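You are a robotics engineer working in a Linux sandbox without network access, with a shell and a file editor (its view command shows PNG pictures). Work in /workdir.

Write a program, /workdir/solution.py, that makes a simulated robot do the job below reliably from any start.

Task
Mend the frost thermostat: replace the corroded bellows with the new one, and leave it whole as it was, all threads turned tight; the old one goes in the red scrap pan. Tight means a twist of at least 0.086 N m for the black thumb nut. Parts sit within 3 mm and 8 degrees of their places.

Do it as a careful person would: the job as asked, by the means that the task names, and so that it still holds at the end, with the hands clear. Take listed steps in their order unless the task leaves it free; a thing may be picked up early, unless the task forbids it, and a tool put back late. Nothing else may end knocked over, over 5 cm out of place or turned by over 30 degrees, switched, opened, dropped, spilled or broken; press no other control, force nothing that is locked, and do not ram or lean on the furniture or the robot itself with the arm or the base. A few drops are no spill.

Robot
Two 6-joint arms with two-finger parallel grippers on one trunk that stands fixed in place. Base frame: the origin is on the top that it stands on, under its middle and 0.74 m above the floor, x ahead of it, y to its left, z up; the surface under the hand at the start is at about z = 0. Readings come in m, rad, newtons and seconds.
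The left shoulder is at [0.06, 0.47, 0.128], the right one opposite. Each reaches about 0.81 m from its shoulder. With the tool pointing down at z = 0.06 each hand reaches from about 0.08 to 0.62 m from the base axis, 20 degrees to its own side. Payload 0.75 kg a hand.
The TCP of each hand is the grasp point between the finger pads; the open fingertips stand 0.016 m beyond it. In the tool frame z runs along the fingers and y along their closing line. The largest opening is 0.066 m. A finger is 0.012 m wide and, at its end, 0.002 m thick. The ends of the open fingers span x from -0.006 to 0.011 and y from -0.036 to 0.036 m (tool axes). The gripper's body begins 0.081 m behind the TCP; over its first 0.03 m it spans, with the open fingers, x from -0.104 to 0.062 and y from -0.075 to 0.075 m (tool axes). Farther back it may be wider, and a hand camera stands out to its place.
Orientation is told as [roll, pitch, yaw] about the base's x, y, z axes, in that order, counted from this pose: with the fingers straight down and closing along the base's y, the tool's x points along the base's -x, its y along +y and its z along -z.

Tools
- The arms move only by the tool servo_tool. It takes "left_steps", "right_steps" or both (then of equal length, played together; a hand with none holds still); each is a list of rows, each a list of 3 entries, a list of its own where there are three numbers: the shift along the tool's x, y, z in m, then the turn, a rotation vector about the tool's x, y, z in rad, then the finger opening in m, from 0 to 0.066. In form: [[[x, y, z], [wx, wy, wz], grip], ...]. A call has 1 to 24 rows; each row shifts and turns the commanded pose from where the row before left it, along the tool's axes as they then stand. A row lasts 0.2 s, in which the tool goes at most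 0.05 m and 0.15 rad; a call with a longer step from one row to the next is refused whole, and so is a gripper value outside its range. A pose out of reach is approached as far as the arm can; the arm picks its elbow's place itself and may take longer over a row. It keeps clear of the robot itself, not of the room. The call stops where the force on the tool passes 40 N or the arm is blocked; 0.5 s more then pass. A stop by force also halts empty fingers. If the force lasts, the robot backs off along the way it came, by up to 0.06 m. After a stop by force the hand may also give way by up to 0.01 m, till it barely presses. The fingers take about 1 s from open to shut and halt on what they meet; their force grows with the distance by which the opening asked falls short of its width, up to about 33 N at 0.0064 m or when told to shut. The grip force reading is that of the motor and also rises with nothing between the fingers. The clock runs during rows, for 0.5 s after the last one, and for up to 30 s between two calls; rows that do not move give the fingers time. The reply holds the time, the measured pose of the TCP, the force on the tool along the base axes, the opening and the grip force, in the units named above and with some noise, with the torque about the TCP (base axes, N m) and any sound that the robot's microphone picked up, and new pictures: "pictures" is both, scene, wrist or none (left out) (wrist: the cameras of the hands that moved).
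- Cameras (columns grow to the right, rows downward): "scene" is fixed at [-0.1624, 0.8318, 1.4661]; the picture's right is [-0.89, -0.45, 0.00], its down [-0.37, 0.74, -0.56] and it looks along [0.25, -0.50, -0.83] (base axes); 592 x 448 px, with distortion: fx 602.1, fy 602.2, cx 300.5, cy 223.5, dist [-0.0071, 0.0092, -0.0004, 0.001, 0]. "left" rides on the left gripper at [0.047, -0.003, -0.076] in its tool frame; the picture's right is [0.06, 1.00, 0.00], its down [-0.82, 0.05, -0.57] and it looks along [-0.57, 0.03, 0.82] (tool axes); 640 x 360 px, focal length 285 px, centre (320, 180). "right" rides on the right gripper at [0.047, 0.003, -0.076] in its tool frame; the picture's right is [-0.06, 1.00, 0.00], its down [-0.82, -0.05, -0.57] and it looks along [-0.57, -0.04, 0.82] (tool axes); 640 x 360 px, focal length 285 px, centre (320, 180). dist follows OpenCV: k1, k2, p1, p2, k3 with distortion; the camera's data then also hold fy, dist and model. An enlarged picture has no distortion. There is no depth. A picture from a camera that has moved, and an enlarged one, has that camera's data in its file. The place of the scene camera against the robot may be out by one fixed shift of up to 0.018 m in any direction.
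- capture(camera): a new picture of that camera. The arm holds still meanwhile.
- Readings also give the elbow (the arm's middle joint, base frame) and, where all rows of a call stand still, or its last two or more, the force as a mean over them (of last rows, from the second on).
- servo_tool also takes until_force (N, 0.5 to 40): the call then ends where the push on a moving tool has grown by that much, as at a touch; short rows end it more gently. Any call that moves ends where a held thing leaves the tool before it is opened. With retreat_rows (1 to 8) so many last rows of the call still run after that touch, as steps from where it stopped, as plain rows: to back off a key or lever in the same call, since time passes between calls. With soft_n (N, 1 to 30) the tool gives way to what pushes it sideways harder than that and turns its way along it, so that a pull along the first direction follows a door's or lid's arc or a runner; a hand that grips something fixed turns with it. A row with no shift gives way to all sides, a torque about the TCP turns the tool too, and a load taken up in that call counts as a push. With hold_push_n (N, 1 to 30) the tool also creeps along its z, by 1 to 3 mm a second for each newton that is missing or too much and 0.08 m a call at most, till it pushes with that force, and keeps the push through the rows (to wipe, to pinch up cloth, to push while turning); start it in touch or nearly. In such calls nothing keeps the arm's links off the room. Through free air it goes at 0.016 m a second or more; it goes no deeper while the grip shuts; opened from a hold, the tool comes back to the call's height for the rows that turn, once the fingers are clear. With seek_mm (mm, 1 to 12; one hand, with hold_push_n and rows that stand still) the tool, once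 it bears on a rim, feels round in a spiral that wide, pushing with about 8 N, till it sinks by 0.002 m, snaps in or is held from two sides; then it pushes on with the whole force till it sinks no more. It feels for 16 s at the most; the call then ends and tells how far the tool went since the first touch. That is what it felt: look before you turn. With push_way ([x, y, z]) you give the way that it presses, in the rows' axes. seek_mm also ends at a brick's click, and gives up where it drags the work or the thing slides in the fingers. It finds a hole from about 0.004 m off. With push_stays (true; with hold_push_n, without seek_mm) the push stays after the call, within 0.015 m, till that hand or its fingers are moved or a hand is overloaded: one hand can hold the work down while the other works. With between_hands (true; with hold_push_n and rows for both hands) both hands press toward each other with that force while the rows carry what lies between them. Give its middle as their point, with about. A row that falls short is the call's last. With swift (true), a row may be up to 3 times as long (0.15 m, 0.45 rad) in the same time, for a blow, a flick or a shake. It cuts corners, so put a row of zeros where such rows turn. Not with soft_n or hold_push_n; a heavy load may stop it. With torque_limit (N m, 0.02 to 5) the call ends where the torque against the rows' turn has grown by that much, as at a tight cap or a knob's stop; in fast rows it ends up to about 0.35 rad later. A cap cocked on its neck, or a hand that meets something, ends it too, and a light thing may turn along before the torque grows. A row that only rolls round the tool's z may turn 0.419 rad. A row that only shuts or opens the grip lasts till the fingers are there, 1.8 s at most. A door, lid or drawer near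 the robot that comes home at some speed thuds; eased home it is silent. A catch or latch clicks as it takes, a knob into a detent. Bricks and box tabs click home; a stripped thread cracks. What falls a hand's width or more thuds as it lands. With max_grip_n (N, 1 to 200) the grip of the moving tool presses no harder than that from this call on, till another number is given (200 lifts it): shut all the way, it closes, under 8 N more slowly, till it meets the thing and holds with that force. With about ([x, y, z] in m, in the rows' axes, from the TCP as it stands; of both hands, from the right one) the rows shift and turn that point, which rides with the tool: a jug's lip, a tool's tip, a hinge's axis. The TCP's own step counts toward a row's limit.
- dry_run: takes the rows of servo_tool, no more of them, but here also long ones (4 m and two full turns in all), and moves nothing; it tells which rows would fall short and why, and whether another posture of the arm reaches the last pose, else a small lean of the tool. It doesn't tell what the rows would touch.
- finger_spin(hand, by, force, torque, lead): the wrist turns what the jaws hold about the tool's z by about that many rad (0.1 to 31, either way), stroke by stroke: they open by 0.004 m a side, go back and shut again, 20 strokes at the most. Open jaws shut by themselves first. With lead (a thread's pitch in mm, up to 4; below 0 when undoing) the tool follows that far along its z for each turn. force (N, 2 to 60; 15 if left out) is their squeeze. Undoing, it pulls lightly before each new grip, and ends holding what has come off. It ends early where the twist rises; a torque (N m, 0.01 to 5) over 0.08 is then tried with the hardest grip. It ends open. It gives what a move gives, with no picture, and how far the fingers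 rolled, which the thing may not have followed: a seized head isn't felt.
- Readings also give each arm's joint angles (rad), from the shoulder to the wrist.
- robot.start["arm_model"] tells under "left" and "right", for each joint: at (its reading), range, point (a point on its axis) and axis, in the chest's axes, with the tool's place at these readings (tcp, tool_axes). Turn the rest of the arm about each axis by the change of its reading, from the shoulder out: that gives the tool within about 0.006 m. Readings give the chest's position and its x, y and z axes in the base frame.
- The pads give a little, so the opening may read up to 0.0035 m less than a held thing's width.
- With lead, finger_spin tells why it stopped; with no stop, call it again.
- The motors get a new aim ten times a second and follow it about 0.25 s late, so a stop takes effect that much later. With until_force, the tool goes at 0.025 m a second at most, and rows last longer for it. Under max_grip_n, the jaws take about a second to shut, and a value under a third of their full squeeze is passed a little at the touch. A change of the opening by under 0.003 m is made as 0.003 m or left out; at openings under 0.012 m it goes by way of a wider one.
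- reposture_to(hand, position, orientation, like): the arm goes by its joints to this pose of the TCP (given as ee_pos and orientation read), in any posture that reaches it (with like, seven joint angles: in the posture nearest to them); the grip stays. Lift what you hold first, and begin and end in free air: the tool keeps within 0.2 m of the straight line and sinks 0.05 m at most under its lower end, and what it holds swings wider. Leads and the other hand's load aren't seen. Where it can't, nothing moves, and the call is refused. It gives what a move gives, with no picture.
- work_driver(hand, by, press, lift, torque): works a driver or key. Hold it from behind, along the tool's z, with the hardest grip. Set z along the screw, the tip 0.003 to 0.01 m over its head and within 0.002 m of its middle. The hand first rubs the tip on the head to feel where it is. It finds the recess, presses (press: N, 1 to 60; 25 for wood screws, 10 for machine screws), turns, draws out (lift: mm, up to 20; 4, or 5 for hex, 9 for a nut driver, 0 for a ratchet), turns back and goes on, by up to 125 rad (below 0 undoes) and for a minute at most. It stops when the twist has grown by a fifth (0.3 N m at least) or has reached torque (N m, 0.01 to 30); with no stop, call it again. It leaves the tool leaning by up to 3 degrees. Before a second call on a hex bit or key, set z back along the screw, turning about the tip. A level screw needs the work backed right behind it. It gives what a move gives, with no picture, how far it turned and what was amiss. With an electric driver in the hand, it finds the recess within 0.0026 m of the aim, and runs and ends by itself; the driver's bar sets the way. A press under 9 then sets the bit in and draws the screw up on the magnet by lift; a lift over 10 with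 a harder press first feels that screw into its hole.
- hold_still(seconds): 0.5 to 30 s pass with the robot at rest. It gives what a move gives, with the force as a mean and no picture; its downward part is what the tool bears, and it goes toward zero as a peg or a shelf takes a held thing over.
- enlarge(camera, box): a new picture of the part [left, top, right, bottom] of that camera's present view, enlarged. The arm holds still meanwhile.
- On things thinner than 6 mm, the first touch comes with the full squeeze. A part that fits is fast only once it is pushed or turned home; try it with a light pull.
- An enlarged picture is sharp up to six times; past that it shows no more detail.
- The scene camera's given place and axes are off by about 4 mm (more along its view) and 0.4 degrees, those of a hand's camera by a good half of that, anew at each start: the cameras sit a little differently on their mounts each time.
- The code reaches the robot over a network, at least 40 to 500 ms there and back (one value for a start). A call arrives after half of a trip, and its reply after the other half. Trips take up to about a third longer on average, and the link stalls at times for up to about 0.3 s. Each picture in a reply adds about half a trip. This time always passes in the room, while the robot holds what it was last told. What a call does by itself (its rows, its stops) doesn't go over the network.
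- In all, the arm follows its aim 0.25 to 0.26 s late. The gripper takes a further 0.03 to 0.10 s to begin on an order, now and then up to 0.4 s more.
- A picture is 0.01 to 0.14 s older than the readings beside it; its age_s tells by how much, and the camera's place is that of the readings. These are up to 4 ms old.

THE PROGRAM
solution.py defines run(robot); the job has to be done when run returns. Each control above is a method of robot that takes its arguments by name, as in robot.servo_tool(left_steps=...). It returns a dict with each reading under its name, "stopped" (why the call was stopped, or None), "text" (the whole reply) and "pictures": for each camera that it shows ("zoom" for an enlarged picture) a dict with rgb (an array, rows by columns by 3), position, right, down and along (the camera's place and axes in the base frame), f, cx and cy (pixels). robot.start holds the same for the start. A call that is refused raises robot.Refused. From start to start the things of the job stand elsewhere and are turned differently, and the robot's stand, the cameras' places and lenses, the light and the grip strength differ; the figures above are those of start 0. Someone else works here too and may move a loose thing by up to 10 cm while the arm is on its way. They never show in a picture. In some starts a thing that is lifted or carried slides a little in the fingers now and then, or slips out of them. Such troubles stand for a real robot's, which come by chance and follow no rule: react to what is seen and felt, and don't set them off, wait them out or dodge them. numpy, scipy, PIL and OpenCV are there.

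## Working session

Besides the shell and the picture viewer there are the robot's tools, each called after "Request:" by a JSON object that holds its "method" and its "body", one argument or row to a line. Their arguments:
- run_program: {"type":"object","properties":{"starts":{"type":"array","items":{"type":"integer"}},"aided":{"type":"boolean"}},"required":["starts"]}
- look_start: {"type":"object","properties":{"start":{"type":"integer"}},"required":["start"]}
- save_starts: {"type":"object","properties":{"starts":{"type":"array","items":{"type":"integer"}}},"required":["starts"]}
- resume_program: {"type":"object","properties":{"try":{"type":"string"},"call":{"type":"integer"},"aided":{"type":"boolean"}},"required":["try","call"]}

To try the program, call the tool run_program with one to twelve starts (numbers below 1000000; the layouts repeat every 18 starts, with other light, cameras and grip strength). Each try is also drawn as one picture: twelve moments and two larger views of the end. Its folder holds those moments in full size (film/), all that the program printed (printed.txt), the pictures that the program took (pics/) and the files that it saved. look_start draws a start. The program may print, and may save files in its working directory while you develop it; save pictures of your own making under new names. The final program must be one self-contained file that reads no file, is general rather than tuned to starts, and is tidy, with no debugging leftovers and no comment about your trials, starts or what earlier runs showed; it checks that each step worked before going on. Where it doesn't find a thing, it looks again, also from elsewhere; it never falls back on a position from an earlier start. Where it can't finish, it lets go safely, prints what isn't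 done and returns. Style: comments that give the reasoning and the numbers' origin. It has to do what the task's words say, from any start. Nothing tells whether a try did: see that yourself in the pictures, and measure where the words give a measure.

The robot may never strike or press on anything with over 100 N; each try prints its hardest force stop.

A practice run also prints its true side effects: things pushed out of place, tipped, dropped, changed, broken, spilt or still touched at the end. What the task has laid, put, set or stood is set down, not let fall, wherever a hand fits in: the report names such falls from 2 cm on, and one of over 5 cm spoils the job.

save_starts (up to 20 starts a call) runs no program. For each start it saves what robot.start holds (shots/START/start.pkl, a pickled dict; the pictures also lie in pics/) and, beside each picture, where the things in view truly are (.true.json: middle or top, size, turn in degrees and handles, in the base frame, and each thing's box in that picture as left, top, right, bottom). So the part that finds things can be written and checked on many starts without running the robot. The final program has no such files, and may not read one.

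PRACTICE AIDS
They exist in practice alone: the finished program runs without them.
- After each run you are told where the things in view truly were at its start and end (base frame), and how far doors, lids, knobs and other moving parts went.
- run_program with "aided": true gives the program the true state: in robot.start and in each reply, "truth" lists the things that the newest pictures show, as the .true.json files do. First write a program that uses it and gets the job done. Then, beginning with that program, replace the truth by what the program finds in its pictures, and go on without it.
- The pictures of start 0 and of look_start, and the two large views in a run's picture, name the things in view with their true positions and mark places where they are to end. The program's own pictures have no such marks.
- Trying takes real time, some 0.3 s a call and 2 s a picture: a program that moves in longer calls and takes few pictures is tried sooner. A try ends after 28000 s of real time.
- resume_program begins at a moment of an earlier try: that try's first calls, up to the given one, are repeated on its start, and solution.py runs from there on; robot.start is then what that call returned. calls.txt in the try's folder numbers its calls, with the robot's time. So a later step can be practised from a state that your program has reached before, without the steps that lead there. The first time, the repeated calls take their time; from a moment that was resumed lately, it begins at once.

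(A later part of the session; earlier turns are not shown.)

```bash
cd /workdir; cat src/00_geometry.py src/10_arm.py
```

```text
import re
from collections import namedtuple
from contextlib import suppress
from copy import copy
from functools import cached_property
from itertools import product

import cv2
import numpy as np
from scipy.linalg import block_diag
from scipy.ndimage import minimum_filter, white_tophat
from scipy.spatial.distance import cdist
from scipy.spatial.transform import Rotation

MM = 0.001
DEG = np.pi / 180
CUBE = np.array([(x, y, z) for x in (-1, 1) for y in (-1, 1) for z in (-1, 1)])


# ---------------------------------------------------------------- poses (4 x 4, metres)

def pose(R=None, p=(0, 0, 0)):
    T = np.eye(4)
    if R is not None:
        T[:3, :3] = R
    T[:3, 3] = p
    return T


def inv(T):
    return pose(T[:3, :3].T, -T[:3, :3].T @ T[:3, 3])


def rot(v):
    return cv2.Rodrigues(np.asarray(v, float))[0]


def rotvec(R):
    return Rotation.from_matrix(R).as_rotvec()


def apply(T, points):
    return np.asarray(points) @ T[:3, :3].T + T[:3, 3]


def flat(x, y, yaw=0.0, z=0.0):
    """The pose of something that stands upright."""
    return pose(rot([0, 0, yaw]), (x, y, z))


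def shift(x=0.0, y=0.0, z=0.0):
    """A shift given in millimetres."""
    return pose(None, (x * MM, y * MM, z * MM))


def raised(T, mm):
    return shift(z=mm) @ T


def yaw_of(T):
    return np.arctan2(T[1, 0], T[0, 0])


def tilt_of(T):
    return np.arccos(np.clip(T[2, 2], -1, 1))


def wrap(angle, period=2 * np.pi):
    return (angle + period / 2) % period - period / 2


def gap(A, B):
    """The shift and the turn (base axes) that lead from pose A to pose B."""
    return np.r_[B[:3, 3] - A[:3, 3], rotvec(B[:3, :3] @ A[:3, :3].T)]


def moved(T, step):
    return pose(rot(step[3:]) @ T[:3, :3], T[:3, 3] + step[:3])


def adjoint(T):
    """Takes a small shift and turn along the axes of T to the axes that T is given in."""
    R = T[:3, :3]
    return np.block([[R, np.cross(np.eye(3), T[:3, 3]) @ R], [0 * R, R]])


def norm(v):
    return float(np.linalg.norm(v))


class Trouble(Exception):
    """A step has not worked."""


class Hidden(Trouble):
    """A part is out of sight or out of reach where it has fallen."""


# ---------------------------------------------------------------- the arms

FINGERS_DOWN = np.diag([-1.0, 1.0, -1.0])
JOINTS = [0, 1, 3, 4, 5, 6]          # the third of the seven listed joints does not move
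OPEN = 0.066
# A joint is a spring towards its aim. It slips once it lags by more than BAND, and creeps inside
# that band with the time constant CREEP. All three were measured with slow ramps and steps.
STIFFNESS = np.array([70.0, 220.0, 400.0, 20.0, 60.0, 10.0])            # N m / rad
BAND = np.array([0.25, 1.08, 0.57, 0.18, 0.43, 0.35]) * DEG
CREEP = np.array([13.0, 28.0, 8.5, 30.0, 18.0, 12.0])                   # s
SAG = np.array([0.0, -0.6, 0.0, 0.15, 0.0, 0.0]) * DEG                  # aim - angle of a joint at ease
ROW, STILL = 0.2, (np.zeros(3), np.zeros(3))                            # s; a row that does not move
STRETCH = 0.598          # shoulder to wrist; 0.606 is the straight arm


class Kinematics:
    def __init__(self, model, chest):
        self.at = np.array(model["at"])[JOINTS]
        self.limits = np.array(model["range"])[JOINTS]
        self.points = apply(chest, np.array(model["point"])[JOINTS])
        axes = np.array(model["axis"])[JOINTS] @ chest[:3, :3].T
        self.axes = axes / np.linalg.norm(axes, axis=1)[:, None]
        self.tool = chest @ pose(Rotation.from_matrix(np.array(model["tool_axes"]).T).as_matrix(), model["tcp"])
        self.roll_sign = np.sign(self.axes[5] @ self.tool[:3, 2])

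    def chain(self, q):
        """The tool's pose, and a point on each joint's axis with that axis."""
        R, p, points, axes = np.eye(3), np.zeros(3), [], []
        for axis, point, turn in zip(self.axes, self.points, q - self.at):
            here = R @ point + p
            points.append(here)
            axes.append(R @ axis)
            R = R @ rot(axis * turn)
            p = here - R @ point
        return pose(R, p) @ self.tool, np.array(points), np.array(axes)

    def forward(self, q):
        return self.chain(q)[0]

    def jacobian(self, q):
        T, points, axes = self.chain(q)
        return T, np.c_[np.cross(axes, T[:3, 3] - points), axes].T

    def inverse(self, T, q):
        for _ in range(30):
            now, J = self.jacobian(q)
            error = gap(now, T)
            if np.abs(error).max() < 1e-6:
                break
            step = np.linalg.solve(J.T @ J + 1e-7 * np.eye(6), J.T @ error)
            q = q + step * min(1.0, 0.3 / (np.abs(step).max() + 1e-12))
        return q

    def to_wrist(self, T):
        """From the shoulder to the wrist's middle, with the tool at T."""
        return apply(T @ inv(self.tool), self.points[4]) - self.points[1]

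    def solve(self, T):
        """The angles for pose T with the elbow up and the wrist not flipped over."""
        way, way_at_start = self.to_wrist(T), self.to_wrist(self.tool)
        waist = self.at[0] + self.axes[0, 2] * wrap(np.arctan2(way[1], way[0]) - np.arctan2(way_at_start[1], way_at_start[0]))
        q = np.array([waist, 0.2, 1.3, 0.0, 1.3, 0.0])
        q[5] = self.roll_sign * yaw_of(inv(self.forward(q)) @ T)
        q = self.inverse(T, q)
        return np.r_[q[:5], wrap(q[5])]


class Arm:
    """One arm: steers the soft, sticky joints to where the hand should truly be."""

    def __init__(self, robot, name, start, model):
        self.robot, self.name, self.other = robot, name, None
        self.kin = Kinematics(model, pose(np.array(start["chest axes"]).T, start["chest position"]))
        self.offset = np.zeros(6)        # true joint angles minus the read ones, learnt from the pictures
        self.opening, self.told_opening, self.hold, self.heard = OPEN, OPEN, None, ""
        self.read(start)
        self.ease, self.seen_at, self.astray = SAG, self.q, True
        self.aim_here()

    def aim_here(self):
        """The commanded pose is now the measured one. Any more ease than posture explains had made up for a wrong aim."""
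        self.aim, self.ease_doubt = self.q, np.full(6, (0.5 * DEG) ** 2)
        self.ease = np.clip(self.ease, SAG - 0.6 * DEG, SAG + 0.6 * DEG)

    def read(self, reply):
        name = self.name
        told = pose(Rotation.from_euler("xyz", reply[name + "_orientation"]).as_matrix() @ FINGERS_DOWN,
                    reply[name + "_ee_pos"])
        # Angles are told in steps of 0.1 degrees, the place in steps of 0.1 mm: weigh them so.
        q = np.array(reply[name + "_joint angles"])[JOINTS]
        T, J = self.kin.jacobian(q)
        weight = np.r_[np.full(3, 1 / 0.04e-3), np.full(3, 1 / (0.035 * DEG))]
        A = J * weight[:, None]
        self.q = q + np.linalg.solve(A.T @ A + np.eye(6) / (0.04 * DEG) ** 2, A.T @ (weight * gap(T, told)))
        self.time = reply["t"]
        self.width = reply[name + "_gripper_width"]
        self.force = np.array(reply[name + "_contact_force"])
        self.torque = np.array(reply[name + "_torque"])

    @property
    def T(self):
        """The true pose of the hand, as far as it is known."""
        return self.kin.forward(self.q + self.offset)

    @property
    def roll_angle(self):
        """The last joint's angle, counted clockwise as seen from above a hand that points down."""
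        return self.kin.roll_sign * self.q[5]

    def correct(self, error):
        self.offset = self.offset + error

    def angles_for(self, T, near=None):
        return self.kin.inverse(T, (self.q if near is None else near) + self.offset) - self.offset

    def reach(self, T):
        """The angles for pose T, or None where the arm cannot work well: stretched, at a limit, or with a straight wrist."""
        if not 0.2 < norm(self.kin.to_wrist(T)) < STRETCH:
            return None
        q = self.kin.solve(T) - self.offset
        inside = (np.abs(q - self.kin.limits.mean(1)) < np.ptp(self.kin.limits, axis=1) / 2 - 0.1).all()
        return q if inside and q[4] > 0.4 and abs(q[3]) < 1.4 else None

    def play(self, steps, aims, **options):
        """One call with these steps, which take the joints' aim through aims. Returns why it ended early, if it did."""
        # A row that only works the fingers lasts till they are there; they go first, so that they drag nothing along.
        fingers = int(self.opening != self.told_opening)
        steps, aims = [STILL] * fingers + steps, [self.aim] * (1 + fingers) + aims
        rows = [[np.asarray(move).tolist(), np.asarray(turn).tolist(), float(self.opening)] for move, turn in steps]
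        reply = self.robot.servo_tool(**{self.name + "_steps": rows}, **options)
        self.read(reply)
        self.other.read(reply)
        self.heard += " ".join(line for line in reply["text"].split("\n") if line.startswith("heard"))
        self.told_opening = self.opening
        # A row that would lead into the robot itself is left out, and is the call's last.
        short = re.search(r"as far as the arm can: row (\d+)", reply["text"])
        self.aim = aims[int(short[1]) - 1 if short else -1]
        self.astray |= bool(short)
        # A stop makes the measured pose the commanded one, for both arms; they may have moved on before it is read.
        for arm in (self, self.other) if reply["stopped"] else ():
            arm.aim_here()
            arm.astray = True
        if "left the tool" in str(reply["stopped"]):
            raise Trouble("something has slipped from the %s hand" % self.name)
        return reply["stopped"] or short and "out of reach"

    def resync(self):
        """Rows are steps from a commanded pose that is never told. In free air, this makes it known again."""
        self.astray, T = False, self.kin.forward(self.q)
        with suppress(self.robot.Refused):
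            reply = self.robot.reposture_to(hand=self.name, position=T[:3, 3].tolist(), like=np.insert(self.q, 2, 0).tolist(),
                                            orientation=Rotation.from_matrix(T[:3, :3] @ FINGERS_DOWN).as_euler("xyz").tolist())
            self.aim_here()
            self.read(reply)

    def send(self, aims, free=True, **options):
        """Play one row for each set of joint aims. In free air, learn from the outcome where the joints are at ease."""
        for first in range(0, len(aims), 23):
            part, q, time = [self.aim] + aims[first:first + 23], self.q, self.time
            poses = [self.kin.forward(aim) for aim in part]
            steps = [inv(A) @ B for A, B in zip(poses, poses[1:])]
            stopped = self.play([(D[:3, 3], rotvec(D[:3, :3])) for D in steps], part[1:], **options)
            if stopped:
                return stopped
            if free:
                self.learn_ease(q, part, self.time - time)
        return None

    def learn_ease(self, q, aims, duration):
        def outcome(ease):
            angle = q
            spans = [max(duration - ROW * len(aims) - 0.1, 0.0)] + [ROW] * (len(aims) - 2) + [0.5]
            for aim, span in zip(aims, spans):
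                lag = np.clip(aim - ease - angle, -BAND, BAND)
                angle = aim - ease - lag * np.exp(-span / CREEP)
            return angle
        probe = np.sqrt(self.ease_doubt)
        slope = (outcome(self.ease + probe) - outcome(self.ease - probe)) / (2 * probe)
        self.ease_doubt = self.ease_doubt + (0.02 * DEG) ** 2 + min(0.3 * norm(self.q - q), 0.2) * (1.0 * DEG) ** 2
        noise = (0.04 * DEG) ** 2 + (0.12 * DEG * slope) ** 2
        gain = self.ease_doubt * slope / (self.ease_doubt * slope ** 2 + noise)
        surprise = np.clip(self.q - outcome(self.ease), -1.5 * DEG, 1.5 * DEG)      # more means that something was in the way
        self.ease = np.clip(self.ease + gain * surprise, SAG - 1.5 * DEG, SAG + 1.5 * DEG)
        self.ease_doubt = self.ease_doubt * (1 - gain * slope)

    def ramp(self, start, end, speed=0.1):
        """Joint aims, one a row, that lead evenly from start to end within the limits of a row."""
        way = [self.kin.forward(q) for q in np.linspace(start, end, 6)]
        step = 5 * np.array([gap(A, B) for A, B in zip(way, way[1:])])
        count = max(np.linalg.norm(step[:, :3], axis=1).max() / (speed * ROW), np.linalg.norm(step[:, 3:], axis=1).max() / 0.135,
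                    np.abs(end - start)[:5].max() / 0.1, 1)
        return list(np.linspace(start, end, int(np.ceil(count)) + 1)[1:])

    def stride(self, *targets, speed=0.1, dwell=4, **options):
        """Take the joints through these sets of angles."""
        aims, here = [self.aim], self.q
        for target in np.clip(targets, *(self.kin.limits + [0.04, -0.04]).T):
            change = target - here
            # Lead by most of the friction band for a real move; a tiny one is left to the creep, which
            # cannot overshoot. The shoulder hardly creeps, so it is led sooner.
            lead = np.sign(change) * np.minimum(np.abs(change) * [2, 8, 2, 2, 2, 2], [0.7, 0.88, 0.7, 0.7, 0.7, 0.7] * BAND)
            first, last = here + self.ease + lead, target + self.ease + lead
            leg = self.ramp(first, last, speed)
            aims += self.ramp(aims[-1], first) + leg if len(leg) > 1 else self.ramp(aims[-1], last)
            here = target
        return self.send(aims[1:] + aims[-1:] * dwell, **options)

    def roll(self, angle, step=0.35, **options):
        """Turn about the tool's z alone; such rows may be longer. Clockwise from above is positive."""
        count = max(int(np.ceil(abs(angle) / step)), 1)
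        aims = list(np.linspace(self.aim, self.aim + np.eye(6)[5] * self.kin.roll_sign * angle, count + 1)[1:])
        return self.play([(np.zeros(3), [0, 0, angle / count])] * count + [STILL], aims + aims[-1:], **options)

    def nudge(self, T, **options):
        """A small move, made by the wrist where a slight lean allows it: the wrist sticks least."""
        error = gap(self.T, T)
        lean = norm(error[3:])
        error[3:] *= max(0.0, 1 - 0.3 * DEG / (lean + 1e-9))
        if norm(error[:3]) > 4 * MM or lean > 1.2 * DEG:
            return self.stride(self.angles_for(T), **options)
        weight = np.array([1, 1, 0.5, 0.04, 0.04, 0.08])
        A = self.kin.jacobian(self.q + self.offset)[1] * weight[:, None]
        reluctance = np.diag([0.1, 0.01, 0.15, 0.03, 0.03, 0.01]) ** 2
        return self.stride(self.q + np.linalg.solve(A.T @ A + reluctance, A.T @ (weight * error)), **options)

    def settle(self, T, within=0.5, tries=6, **options):
        """Bring the hand to pose T, to within so many mm sideways."""
        for _ in range(tries):
            error = gap(self.T, T)
            if norm(error[:2]) < within * MM and abs(error[2]) < (within + 0.4) * MM and norm(error[3:]) < 1.2 * DEG:
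                return True
            self.nudge(T, **options)
        return False

    def come_down(self, T, within):
        """Arrive at pose T from above, so that the joints have taken up their slack and will go on straight."""
        aim = T
        for _ in range(4):
            self.stride(self.angles_for(raised(aim, 8)), self.angles_for(aim), speed=0.03, dwell=0, free=False)
            error = gap(self.T, T)
            print("      come_down", error[:3] / MM, error[3:] / DEG)  # DEV
            if norm(error[:2]) < within * MM and abs(error[2]) < 2 * MM and norm(error[3:]) < 0.8 * DEG:
                return
            aim = moved(aim, 0.6 * error)

    def go_on(self, mm):
        """Go on downwards by so many mm."""
        start = self.T
        aims = [self.aim + self.angles_for(raised(start, -part)) - self.q for part in np.linspace(0, mm, 2 + int(mm / 4))[1:]]
        return self.send(aims + aims[-1:], free=False)

    def loaded(self, q, force):
        """The aims with which the hand, held at angles q, exerts this force (base axes)."""
        torque = self.kin.jacobian(q)[1][:3].T @ force
        spring = torque / STIFFNESS
        return q + self.ease + spring + np.clip(3 * spring, -0.85 * BAND, 0.85 * BAND)

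    def push(self, force, q=None, speed=0.02):
        aim = self.loaded(self.q if q is None else q, np.asarray(force, float))
        return self.send(self.ramp(self.aim, aim, speed) + [aim] * 2, free=False)

    def grip(self, opening, **options):
        self.opening = opening
        return self.send([self.aim] * 2, free=False, **options)
```

```bash
cd /workdir; cat src/20_vision.py src/25_parts.py
```

```text
# ---------------------------------------------------------------- shapes and how they look

# Each colour as the cameras mostly show it, and how far its three tones (see below) stray with the light.
COLOURS = dict(table=((82, 98, 68), (0.6, 0.09, 0.14)), black=((50, 46, 42), (0.4, 0.09, 0.12)),
               grey=((78, 73, 70), (0.35, 0.09, 0.12)), white=((205, 195, 175), (0.27, 0.11, 0.14)),
               red=((180, 42, 32), (0.6, 0.5, 0.4)), green=((45, 130, 52), (0.6, 0.35, 0.2)),
               brass=((195, 145, 48), (0.45, 0.2, 0.25)), rust=((85, 64, 42), (0.4, 0.16, 0.16)),
               jet=((20, 19, 17), (0.3, 0.09, 0.12)), printed=((225, 218, 205), (0.25, 0.11, 0.14)))
NAMES = list(COLOURS)
TABLE, GREEN, PRINTED = NAMES.index("table"), NAMES.index("green"), NAMES.index("printed")
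DULL = len(NAMES)        # mirrors its surroundings or hardly shows: it hides things but gives no edges


def tone(rgb):
    """Brightness and two hues, on a log scale so that shade only shifts the first."""
    r, g, b = np.moveaxis(np.log(np.asarray(rgb, np.float32) + 20), -1, 0)
    return np.stack([(r + g + b) / 3, 1.6 * (r - g), b - (r + g) / 2], -1)


TONES = np.vstack([tone([rgb for rgb, _ in COLOURS.values()]), np.zeros(3)])


class Solid:
    """An upright box or cylinder between two corners (given in mm)."""

    def __init__(self, is_round, colour, low, high, facing=None):
        self.is_round, self.colour, self.facing = is_round, NAMES.index(colour) if colour else DULL, facing
        self.low, self.high = np.array(low) * MM, np.array(high) * MM
        self.middle, self.half = (self.low + self.high) / 2, (self.high - self.low) / 2

    def hit(self, eye, rays):
        """How far along each ray it is met (inf if never), and on which face."""
        a, b = (self.low - eye) / rays, (self.high - eye) / rays
        near, far = np.minimum(a, b), np.maximum(a, b)
        if self.is_round:
            c = eye[:2] - self.middle[:2]
            A, B = (rays[:, :2] ** 2).sum(1), rays[:, :2] @ c
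            root = np.sqrt(np.maximum(B * B - A * (c @ c - self.half[0] ** 2), 0))
            near[:, :2], far[:, :2] = ((-B - root) / A)[:, None], ((-B + root) / A)[:, None]
        depth = near.max(1)
        return np.where((depth < far.min(1)) & (depth > 0), depth, np.inf), near.argmax(1)

    def outline(self, eye, step):
        """Points along every line that may show as an edge, each with the line's direction."""
        lines, parts = [], []
        if self.is_round:
            radius, to_eye = self.half[0], eye[:2] - self.middle[:2]
            turns = np.linspace(0, 2 * np.pi, max(10, int(2 * np.pi * radius / step)), endpoint=False)
            ring = np.c_[np.cos(turns), np.sin(turns), 0 * turns]
            for z in (1, -1) if self.half[2] > 0.2 * MM else (1,):
                parts.append(np.c_[self.middle + (ring + [0, 0, z]) * self.half, np.cross([0, 0, 1], ring)])
            if norm(to_eye) > radius:
                for turn in np.arctan2(to_eye[1], to_eye[0]) + np.array([1, -1]) * np.arccos(radius / norm(to_eye)):
                    lines.append(([np.cos(turn), np.sin(turn), 0], 2))
        else:
            lines = [(np.roll([0, u, v], axis), axis) for axis in range(3) for u in (-1, 1) for v in (-1, 1)]
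        for centre, axis in lines:
            count, along = int(2 * self.half[axis] / step), np.eye(3)[axis]
            spread = (2 * np.arange(count)[:, None] + 1) / max(count, 1) - 1
            parts.append(np.c_[self.middle + (centre + spread * along) * self.half, np.tile(along, (count, 1))])
        return np.vstack(parts)

    def distance(self, points):
        out = np.abs(points - self.middle)
        if self.is_round:
            out = np.stack([np.hypot(out[..., 0], out[..., 1]), out[..., 2]], -1) - self.half[1:]
        else:
            out = out - self.half
        return np.linalg.norm(np.maximum(out, 0), axis=-1) + np.minimum(out.max(-1), 0)


def box(colour, x0, x1, y0, y1, z0, z1, facing=None):
    return Solid(False, colour, (x0, y0, z0), (x1, y1, z1), facing)


def disc(colour, radius, z0, z1, x=0.0, y=0.0):
    return Solid(True, colour, (x - radius, y - radius, z0), (x + radius, y + radius, z1))


def lit(solids, T):
    """Bright metal is white only while it faces up."""
    return [solid for solid in solids if solid.facing is None or T[2, :3] @ solid.facing > 0.6]


def cast(shapes, rays):
    """Depth, colour and face number of what rays from the origin meet among (solids, pose) pairs."""
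    depth, colour, face = np.full(len(rays), np.inf), np.zeros(len(rays), int), np.full(len(rays), -1)
    length = (rays ** 2).sum(1)
    for i, (solids, T) in enumerate(shapes):
        eye, turned = inv(T)[:3, 3], rays @ T[:3, :3] + 1e-12
        for k, solid in enumerate(solids):
            way = solid.middle - eye
            near = np.flatnonzero((turned @ way) ** 2 >= (way @ way - solid.half @ solid.half) * length)
            if len(near):
                here, side = solid.hit(eye, turned[near])
                nearer = here < depth[near]
                near = near[nearer]
                depth[near], colour[near], face[near] = here[nearer], solid.colour, 4 * (100 * i + k) + side[nearer]
    return depth, colour, face


def twisted(T, twist):
    """A pose after a small shift and turn along its own axes."""
    return T @ pose(rot(twist[3:]), twist[:3])


class Picture:
    def __init__(self, data):
        rgb, self.f = data["rgb"], data["f"]
        self.centre = np.array([data["cx"], data["cy"]]) - 0.5       # pixel 0 covers 0 to 1
        if "dist" in data:
            K = np.array([[self.f, 0, self.centre[0]], [0, self.f, self.centre[1]], [0, 0, 1]])
            rgb = cv2.undistort(rgb, K, np.asarray(data["dist"], float))
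        self.rgb, self.size = rgb, np.array(rgb.shape[1::-1])
        self.tone = tone(cv2.GaussianBlur(rgb.astype(np.float32), (0, 0), 0.6))
        self.hidden = np.zeros(rgb.shape[:2], np.uint8)
        axes = np.c_[data["right"], data["down"], data["along"]]
        self.told = pose(Rotation.from_matrix(axes).as_matrix(), data["position"])

    def pixels(self, points):
        return points[..., :2] / np.maximum(points[..., 2:], 1e-3) * self.f + self.centre

    def rays(self, pixels):
        return np.c_[(pixels - self.centre) / self.f, np.ones(len(pixels))]

    def hide(self, points):
        """Leave out what lies behind the hull of these points (camera axes)."""
        cv2.fillConvexPoly(self.hidden, cv2.convexHull(self.pixels(points).clip(-5000, 5000).astype(np.int32)), 1)

    def shows(self, pixels):
        u, v = np.moveaxis(np.clip(pixels, 0, self.size - 1).astype(int), -1, 0)
        return ((pixels > 3) & (pixels < self.size - 4)).all(-1) & (self.hidden[v, u] == 0)

    @cached_property
    def likeness(self):
        """For each pixel and colour, 0 to 1: how well they agree. The green top shows the camera's colour cast."""
        tones = self.tone[self.hidden == 0]
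        top = tones[(np.abs(tones - TONES[TABLE]) < [0.6, 0.18, 0.2]).all(1)]
        cast_off = (np.median(top, 0) - TONES[TABLE]) * [0.5, 1, 1] if len(top) > 5000 else 0
        layers = [1 / (1 + (((self.tone - cast_off - middle) / spread) ** 2).sum(-1) ** 2 / 25)
                  for middle, (_, spread) in zip(TONES, COLOURS.values())]
        # Unlike a white wall, printed paper has strokes on it.
        kernel = np.ones((17, 17))
        paper = cv2.morphologyEx(layers[PRINTED], cv2.MORPH_CLOSE, kernel) * (self.hidden == 0)
        strokes = (cv2.morphologyEx(self.tone[..., 0], cv2.MORPH_BLACKHAT, kernel) > 0.2) * (paper > 0.5)
        layers[PRINTED] = paper * np.minimum(cv2.blur(np.float32(strokes), (41, 41)) / 0.08, 1)
        return np.float32(layers + [0 * layers[0]]) * (self.hidden == 0)

    def edges(self, shapes, index):
        """The visible edge points of one shape: place on it, pixel, normal, and the step in tone to expect."""
        solids, T = shapes[index]
        eye = inv(T)[:3, 3]
        step = 3.5 * norm(eye) / self.f
        found = [(k, solid.outline(eye, step)[:0 if solid.colour == DULL else None]) for k, solid in enumerate(solids)]
        lines = np.vstack([points for _, points in found])
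        owner = 100 * index + np.concatenate([np.full(len(points), k) for k, points in found])
        seen = apply(T, lines[:, :3])
        at = self.pixels(seen)
        along = (self.pixels(apply(T, lines[:, :3] + 1e-4 * lines[:, 3:])) - at) / 1e-4
        length = np.linalg.norm(along, axis=1)
        keep = (seen[:, 2] > 0.02) & self.shows(at) & (length * seen[:, 2] > 0.3 * self.f)
        points, at, owner, seen = lines[keep, :3], at[keep], owner[keep], seen[keep]
        normal = along[keep, ::-1] * [-1, 1] / length[keep, None]
        depth, colour, face = (a.reshape(4, -1) for a in cast(
            shapes, self.rays(np.vstack([at + k * normal for k in (-0.1, 0.1, -1.8, 1.8)]))))
        keep = ((depth[:2].min(0) > seen[:, 2] - 0.8 * MM) & (face[0] != face[1]) & (face[:2] // 4 == owner).any(0)
                & (colour[:2] == colour[2:]).all(0))
        # Where a mirroring face borders on a coloured one, the edge shows but its step is unknown.
        contrast = (TONES[colour[1]] - TONES[colour[0]]) * (colour[:2] != DULL).all(0)[:, None]
        return points[keep], at[keep], normal[keep], contrast[keep]

    def profiles(self, at, normal, contrast, reach):
        """How strongly the expected step shows across each edge, at every half pixel up to reach."""
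        steps = np.arange(-reach - 1, reach + 1.1, 0.5)
        line = at[:, None] + normal[:, None] * steps[:, None]
        tones = 0
        for k in (-1.2, 0, 1.2):
            grid = (line + k * (normal[:, ::-1] * [1, -1])[:, None]).astype(np.float32)
            tones = tones + cv2.remap(self.tone, grid, None, cv2.INTER_LINEAR, borderMode=cv2.BORDER_REPLICATE) / 3
        change, size = tones[:, 4:] - tones[:, :-4], np.linalg.norm(contrast, axis=1)[:, None]
        # Shade and gloss can turn a step in brightness round; the step in hue remains.
        signed = np.maximum(*(np.einsum("nsc,nc->ns", change, way / np.maximum(np.linalg.norm(way, axis=1), 0.3)[:, None])
                              for way in (contrast, contrast * [0, 1, 1])))
        return steps[2:-2], np.maximum(np.where(size > 0.2, signed, 0.4 * np.linalg.norm(change, axis=2)), 0)

    def slopes(self, T, points, normal):
        """How many pixels each edge moves along its normal for a twist of the shape."""
        seen = apply(T, points)
        across = np.c_[normal, -(normal * seen[:, :2]).sum(1) / seen[:, 2]] * self.f / seen[:, 2:] @ T[:3, :3]
        return np.c_[across, np.cross(points, across)]


def best_on_grid(J, doubt, steps, strength):
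    """Try all values of the three twists that move the edges most, so that no near-by edge misleads the fit."""
    root = np.linalg.cholesky(doubt)
    power, ways = np.linalg.eigh(root.T @ J.T @ J @ root / len(J))
    ranges = [np.linspace(-3.2, 3.2, 2 * min(int(2.2 * np.sqrt(max(p, 0))), 13) + 1) for p in power[-3:]]
    grid = np.stack(np.meshgrid(*[r if len(r) > 1 else [0.0] for r in ranges]), -1).reshape(-1, 3)
    twists = grid @ (root @ ways[:, -3:]).T
    some = np.arange(0, len(J), 1 + len(J) // 200)
    value = cv2.blur(cv2.dilate(strength[some], np.ones((1, 3))), (3, 1))
    index = np.clip((twists @ J[some].T - steps[0]) * 2 + 0.5, 0, len(steps) - 1).astype(int)
    return twists[np.argmax(value[np.arange(len(some)), index].mean(1) - 0.002 * (grid ** 2).sum(1))]


def agreement(normals, found, unseen):
    """The share of the edges that were found, in the direction where it is worst; it is `unseen` where there are none.

    Something that has slid along its length still matches with its long sides; this does not let it pass.
    """
    everything = normals.T @ normals + 4 * np.eye(2)
    return float(np.linalg.eigvals(np.linalg.solve(everything, normals.T * found @ normals + 4 * unseen * np.eye(2))).real.min())


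def track(picture, shapes, count, doubt, unseen):
    """Fit the first count shapes to the picture; the others only hide them.

    Returns their twists, the information that the picture gives on these, and how well the picture shows
    the edges between like colours (which are faint) and those between unlike ones.
    """
    twist, prior, reach = np.zeros(6 * count), np.linalg.inv(doubt), None
    for _ in range(3):
        now = [(solids, twisted(T, twist[6 * i:6 * i + 6]) if i < count else T) for i, (solids, T) in enumerate(shapes)]
        found = [picture.edges(now, i) for i in range(count)]
        if sum(len(edges[0]) for edges in found) < 8:
            return 0 * twist, 0 * doubt, 0.0, unseen
        J = block_diag(*[picture.slopes(now[i][1], found[i][0], found[i][2]) for i in range(count)])
        first = reach is None
        reach = int(np.clip(2 + 4 * np.sqrt((J @ doubt * J).sum(1).mean()), 3, 40)) if first else max(2, min(reach // 2, 5))
        _, at, normal, contrast = (np.vstack(column) for column in zip(*found))
        steps, step = picture.profiles(at, normal, contrast, reach)
        strength = step ** 2 / (step ** 2 + 0.1 ** 2) * np.sqrt(np.minimum(step / 0.6, 1))
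        change = best_on_grid(J, doubt, steps, strength.astype(np.float32)) if first and reach > 4 else 0 * twist
        left, middle, right = step[:, :-2], step[:, 1:-1], step[:, 2:]
        places = steps[1:-1] + np.clip(0.25 * (left - right) / np.minimum(left - 2 * middle + right, -1e-9), -0.25, 0.25)
        strength = strength[:, 1:-1] * ((middle >= left) & (middle > right))
        rows, sure = np.arange(len(J)), np.linalg.norm(contrast, axis=1) > 0.2
        for width in np.geomspace(min(0.6 * reach, 2.5), 0.8, 4):
            likely = strength * np.exp(-0.5 * ((places - (J @ change)[:, None]) / width) ** 2)
            best = likely.argmax(1)
            weight = likely[rows, best] / (likely[rows, best] + 0.1)
            weighted = J.T * weight * np.where(sure, 1, 0.3) / (2 * width) ** 2    # neighbours share their errors
            information = weighted @ J
            change = np.linalg.solve(information + prior, weighted @ places[rows, best] - prior @ twist)
        twist = twist + change
    picture.last = found, places[rows, best] - J @ change, weight * np.where(sure, 1, 0.3), J  # DEV
    return twist, information, weight[~sure].sum() / ((~sure).sum() + 4), agreement(normal[sure], weight[sure] > 0.45, unseen)


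def surface(shapes, xy, side=1):
    """The height (-1 where there is none) and the colour of the shapes' top at these places; with side -1, their depth from below."""
    eye = pose(rot([np.pi * (side > 0), 0, 0]), (0, 0, 100.0 * side))       # from this far the rays are all but parallel
    rays = apply(inv(eye), np.c_[xy.reshape(-1, 2), np.zeros(xy.size // 2)])
    depth, colour, _ = cast([(solids, inv(eye) @ T) for solids, T in shapes], rays / rays[:, 2:])
    return np.where(np.isfinite(depth), 100.0 - depth, -1).reshape(xy.shape[:-1]), colour.reshape(xy.shape[:-1])


def pattern(shapes, size):
    """Points on top of the shapes with their colours, and a ring round them at the heights of their underside and top."""
    grid = np.arange(-8.5, 9) * size / 14
    xy = np.stack(np.meshgrid(grid, grid), -1)
    shapes = [([solid for solid in solids if solid.colour != DULL], T) for solids, T in shapes]
    (top, colour), (minus_bottom, _) = surface(shapes, xy), surface(shapes, xy, -1)
    rim, minus_foot = cv2.dilate(top, np.ones((3, 3))), cv2.dilate(minus_bottom, np.ones((3, 3)))
    inside, ring = top > -1, (top == -1) & (rim > -1)
    return np.c_[xy[inside], top[inside]], colour[inside], np.c_[xy[ring], -minus_foot[ring]], np.c_[xy[ring], rim[ring]]


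def vote(views, shapes, size, centre, radius, ground, turns, allowed):
    """Search round centre for where the colours in (picture, camera pose) views fit the shapes, at so many turns.

    They rest on the table or on top of the ground shapes.
    Returns the best few as (fit, pose); each plain view adds about 0.8 to the fit.
    """
    top, colour, low_ring, high_ring = pattern(shapes, size)
    main = np.bincount(colour).argmax()
    share = 1 / np.sqrt(np.bincount(colour)[colour])      # a small patch of another colour tells much
    normal = np.r_[-np.linalg.lstsq(top[:, :2] - top[:, :2].mean(0), top[:, 2], rcond=None)[0], 1]
    normal, maps = normal / norm(normal), []
    for picture, _ in views:
        like, visible = picture.likeness, picture.hidden == 0
        maps.append((np.pad(like - like[TABLE] - 0.15 * visible, ((0, 0), (1, 1), (1, 1))),
                     np.pad(np.maximum(like[TABLE], like[GREEN] * (main != GREEN)) - like[main] - 0.4 * visible, 1)))

    def on_ground(places):
        return np.c_[places, np.maximum(surface(ground, places[:, :2])[0], 0)]

    def placed(places, points):
        x, y, yaw, z = places.T[..., None]
        return np.stack([x + np.cos(yaw) * points[:, 0] - np.sin(yaw) * points[:, 1],
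                         y + np.sin(yaw) * points[:, 0] + np.cos(yaw) * points[:, 1], z + points[:, 2]], -1)

    def lookup(picture, C, points):
        u, v = np.moveaxis(np.clip(picture.pixels(apply(inv(C), points)) + 1.5, 0, picture.size + 1).astype(int), -1, 0)
        return v, u

    def fit(places, some=slice(None)):
        places = on_ground(places)
        tops, *rings = (placed(places, points[some]) for points in (top, low_ring, high_ring))
        middle, tip = np.moveaxis(placed(places, top.mean(0) + [0 * normal, normal]), 1, 0)
        total = 0
        for (picture, C), (inside, around) in zip(views, maps):
            # Seen edge on, a face would fit into any sliver of its colour.
            squarely = ((tip - middle) * (C[:3, 3] - middle)).sum(1) / np.linalg.norm(C[:3, 3] - middle, axis=1)
            total += np.clip(squarely / 0.6, 0, 1) * (inside[(colour[some], *lookup(picture, C, tops))] @ share[some] / share[some].sum()
                                                      + 0.6 * np.maximum(*(around[lookup(picture, C, ring)] for ring in rings)).mean(1))
        return total

    def grid(reach, step, angles):
        line = np.arange(-np.floor(reach / step), np.floor(reach / step) + 1) * step
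        return np.stack(np.meshgrid(line, line, np.unique(angles)), -1).reshape(-1, 3)

    step, turn = min(size / 7, 0.03), 2 * np.pi / turns
    places = grid(radius, step, np.arange(turns) * turn) + np.r_[centre, 0]
    places = places[(np.hypot(*(places[:, :2] - centre).T) < radius) & allowed(places)]
    scores = np.concatenate([fit(part, slice(0, None, 3)) for part in np.array_split(places, 1 + len(places) // 4000)])
    results = []
    for _ in range(5):
        best = places[scores.argmax()]
        scores[(np.hypot(*(places - best)[:, :2].T) < 0.3 * size) & (np.abs(wrap(places[:, 2] - best[2], np.pi / 2)) < 25 * DEG)] = -np.inf
        for fine in (3, 8):
            near = best + grid(2.01 / fine * step, step / fine, np.arange(-2, 3) * turn / fine * (turns > 1))
            near_scores = fit(near)
            best = near[np.argmax(near_scores - 0.01 * np.hypot(*(near - best)[:, :2].T) / size)]
        results.append((near_scores.max(), flat(*on_ground(best[None])[0])))
    return sorted(results, key=lambda result: -result[0])


# ---------------------------------------------------------------- the things of the job
# Sizes in mm, fitted to close pictures of each part. A part's origin is the middle of its underside.

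STUDS = (-30, 46)        # along the plate; the terminal block is at its -x end
PITCH, THREAD = 0.8 * MM, 6.05      # an M5 thread; turns from tight to free
AXIS = 8                 # bellows, spindle and knob stand here
PLATE = ([box("black", -61.35, 61.35, -27.55, 27.55, 0.3, 10.3), box("white", -51.75, -38.05, -16.85, 16.85, 10.3, 22)]
         + [disc("grey", 2.5, 22, 22.8, -45, y) for y in (-11, 0, 11)]
         + [solid for x in STUDS for solid in (disc(None, 4.65, 10.3, 32.8, x), disc("white", 4.65, 32.8, 33, x),
                                               disc("white", 2.55, 33, 47.3, x))])
BRIDGE = ([box(None, -47, 47, -12.1, 12.1, 0, 7.8), box("white", -47, 47, -12.1, 12.1, 7.8, 8, (0, 0, 1)),
           box("white", -47, 47, 12.1, 12.2, 0, 8, (0, 1, 0)), box("white", -47, 47, -12.2, -12.1, 0, 8, (0, -1, 0)),
           box("red", -11.75, 11.75, -10.65, 10.65, 8, 15), disc("brass", 5.05, 15, 19.1), disc("brass", 3.1, 19.1, 33.7)]
          + [disc("black", 2.85, 8, 8.05, x - AXIS) for x in STUDS]
          + [box("brass", x - 2.5, x + 2.5, -15.4, 15.4, 12, 12.3) for x in (-6.15, 6.15)])
NUT = [disc("jet", 7.6, 0.3, 9.6)]
NEW_BELLOWS = [disc("brass", 19, 6, 19.1), disc("brass", 3.75, 19.1, 20.8), disc("brass", 7.75, 0, 6)]
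OLD_BELLOWS = [disc("rust", 19, 6, 19.1), disc(None, 8, 0, 6)]
COVER = [box("white", -61.8, 61.8, -27.9, 27.9, 0, 47), disc("black", 4.5, 47, 47.05, AXIS)]
KNOB = [disc("grey", 21.8, 0, 2.2), disc("grey", 15.3, 2.2, 18.5), disc("white", 12, 18.5, 19)]
TRAY_FLOOR = 4


def tray(colour, x, y, height, wall=6):
    return [box(colour, -x, x, -y, y, 0, TRAY_FLOOR), box(colour, -x, x, -y, wall - y, 0, height),
            box(colour, -x, x, y - wall, y, 0, height), box(colour, -x, wall - x, -y, y, 0, height),
            box(colour, x - wall, x, -y, y, 0, height)]


SPARES_TRAY, SCRAP_PAN = tray("green", 65, 55, 24), tray("red", 70, 60, 30)
# The leaflet is an A3 card that leans back on a prop; its origin is under the card's middle.
CARD, CARD_PLACE = [box("printed", -210, 210, 0, 2, 0, 297)], pose(rot([-26.5 * DEG, 0, 0]), (0, -66 * MM, 0))
PROP = [box(None, -210, 210, 20, 130, 0, 150)]
# The robot's own middle post, which leans back from a round foot at the origin.
POST_FOOT = [disc(None, 46, 0, 45), disc(None, 42, 45, 75), disc(None, 32, 75, 115)]
POST, POST_PLACE = [disc(None, 23, 0, 650)], pose(rot([0, -17.5 * DEG, 0]), (0, 0, 0.08))
```

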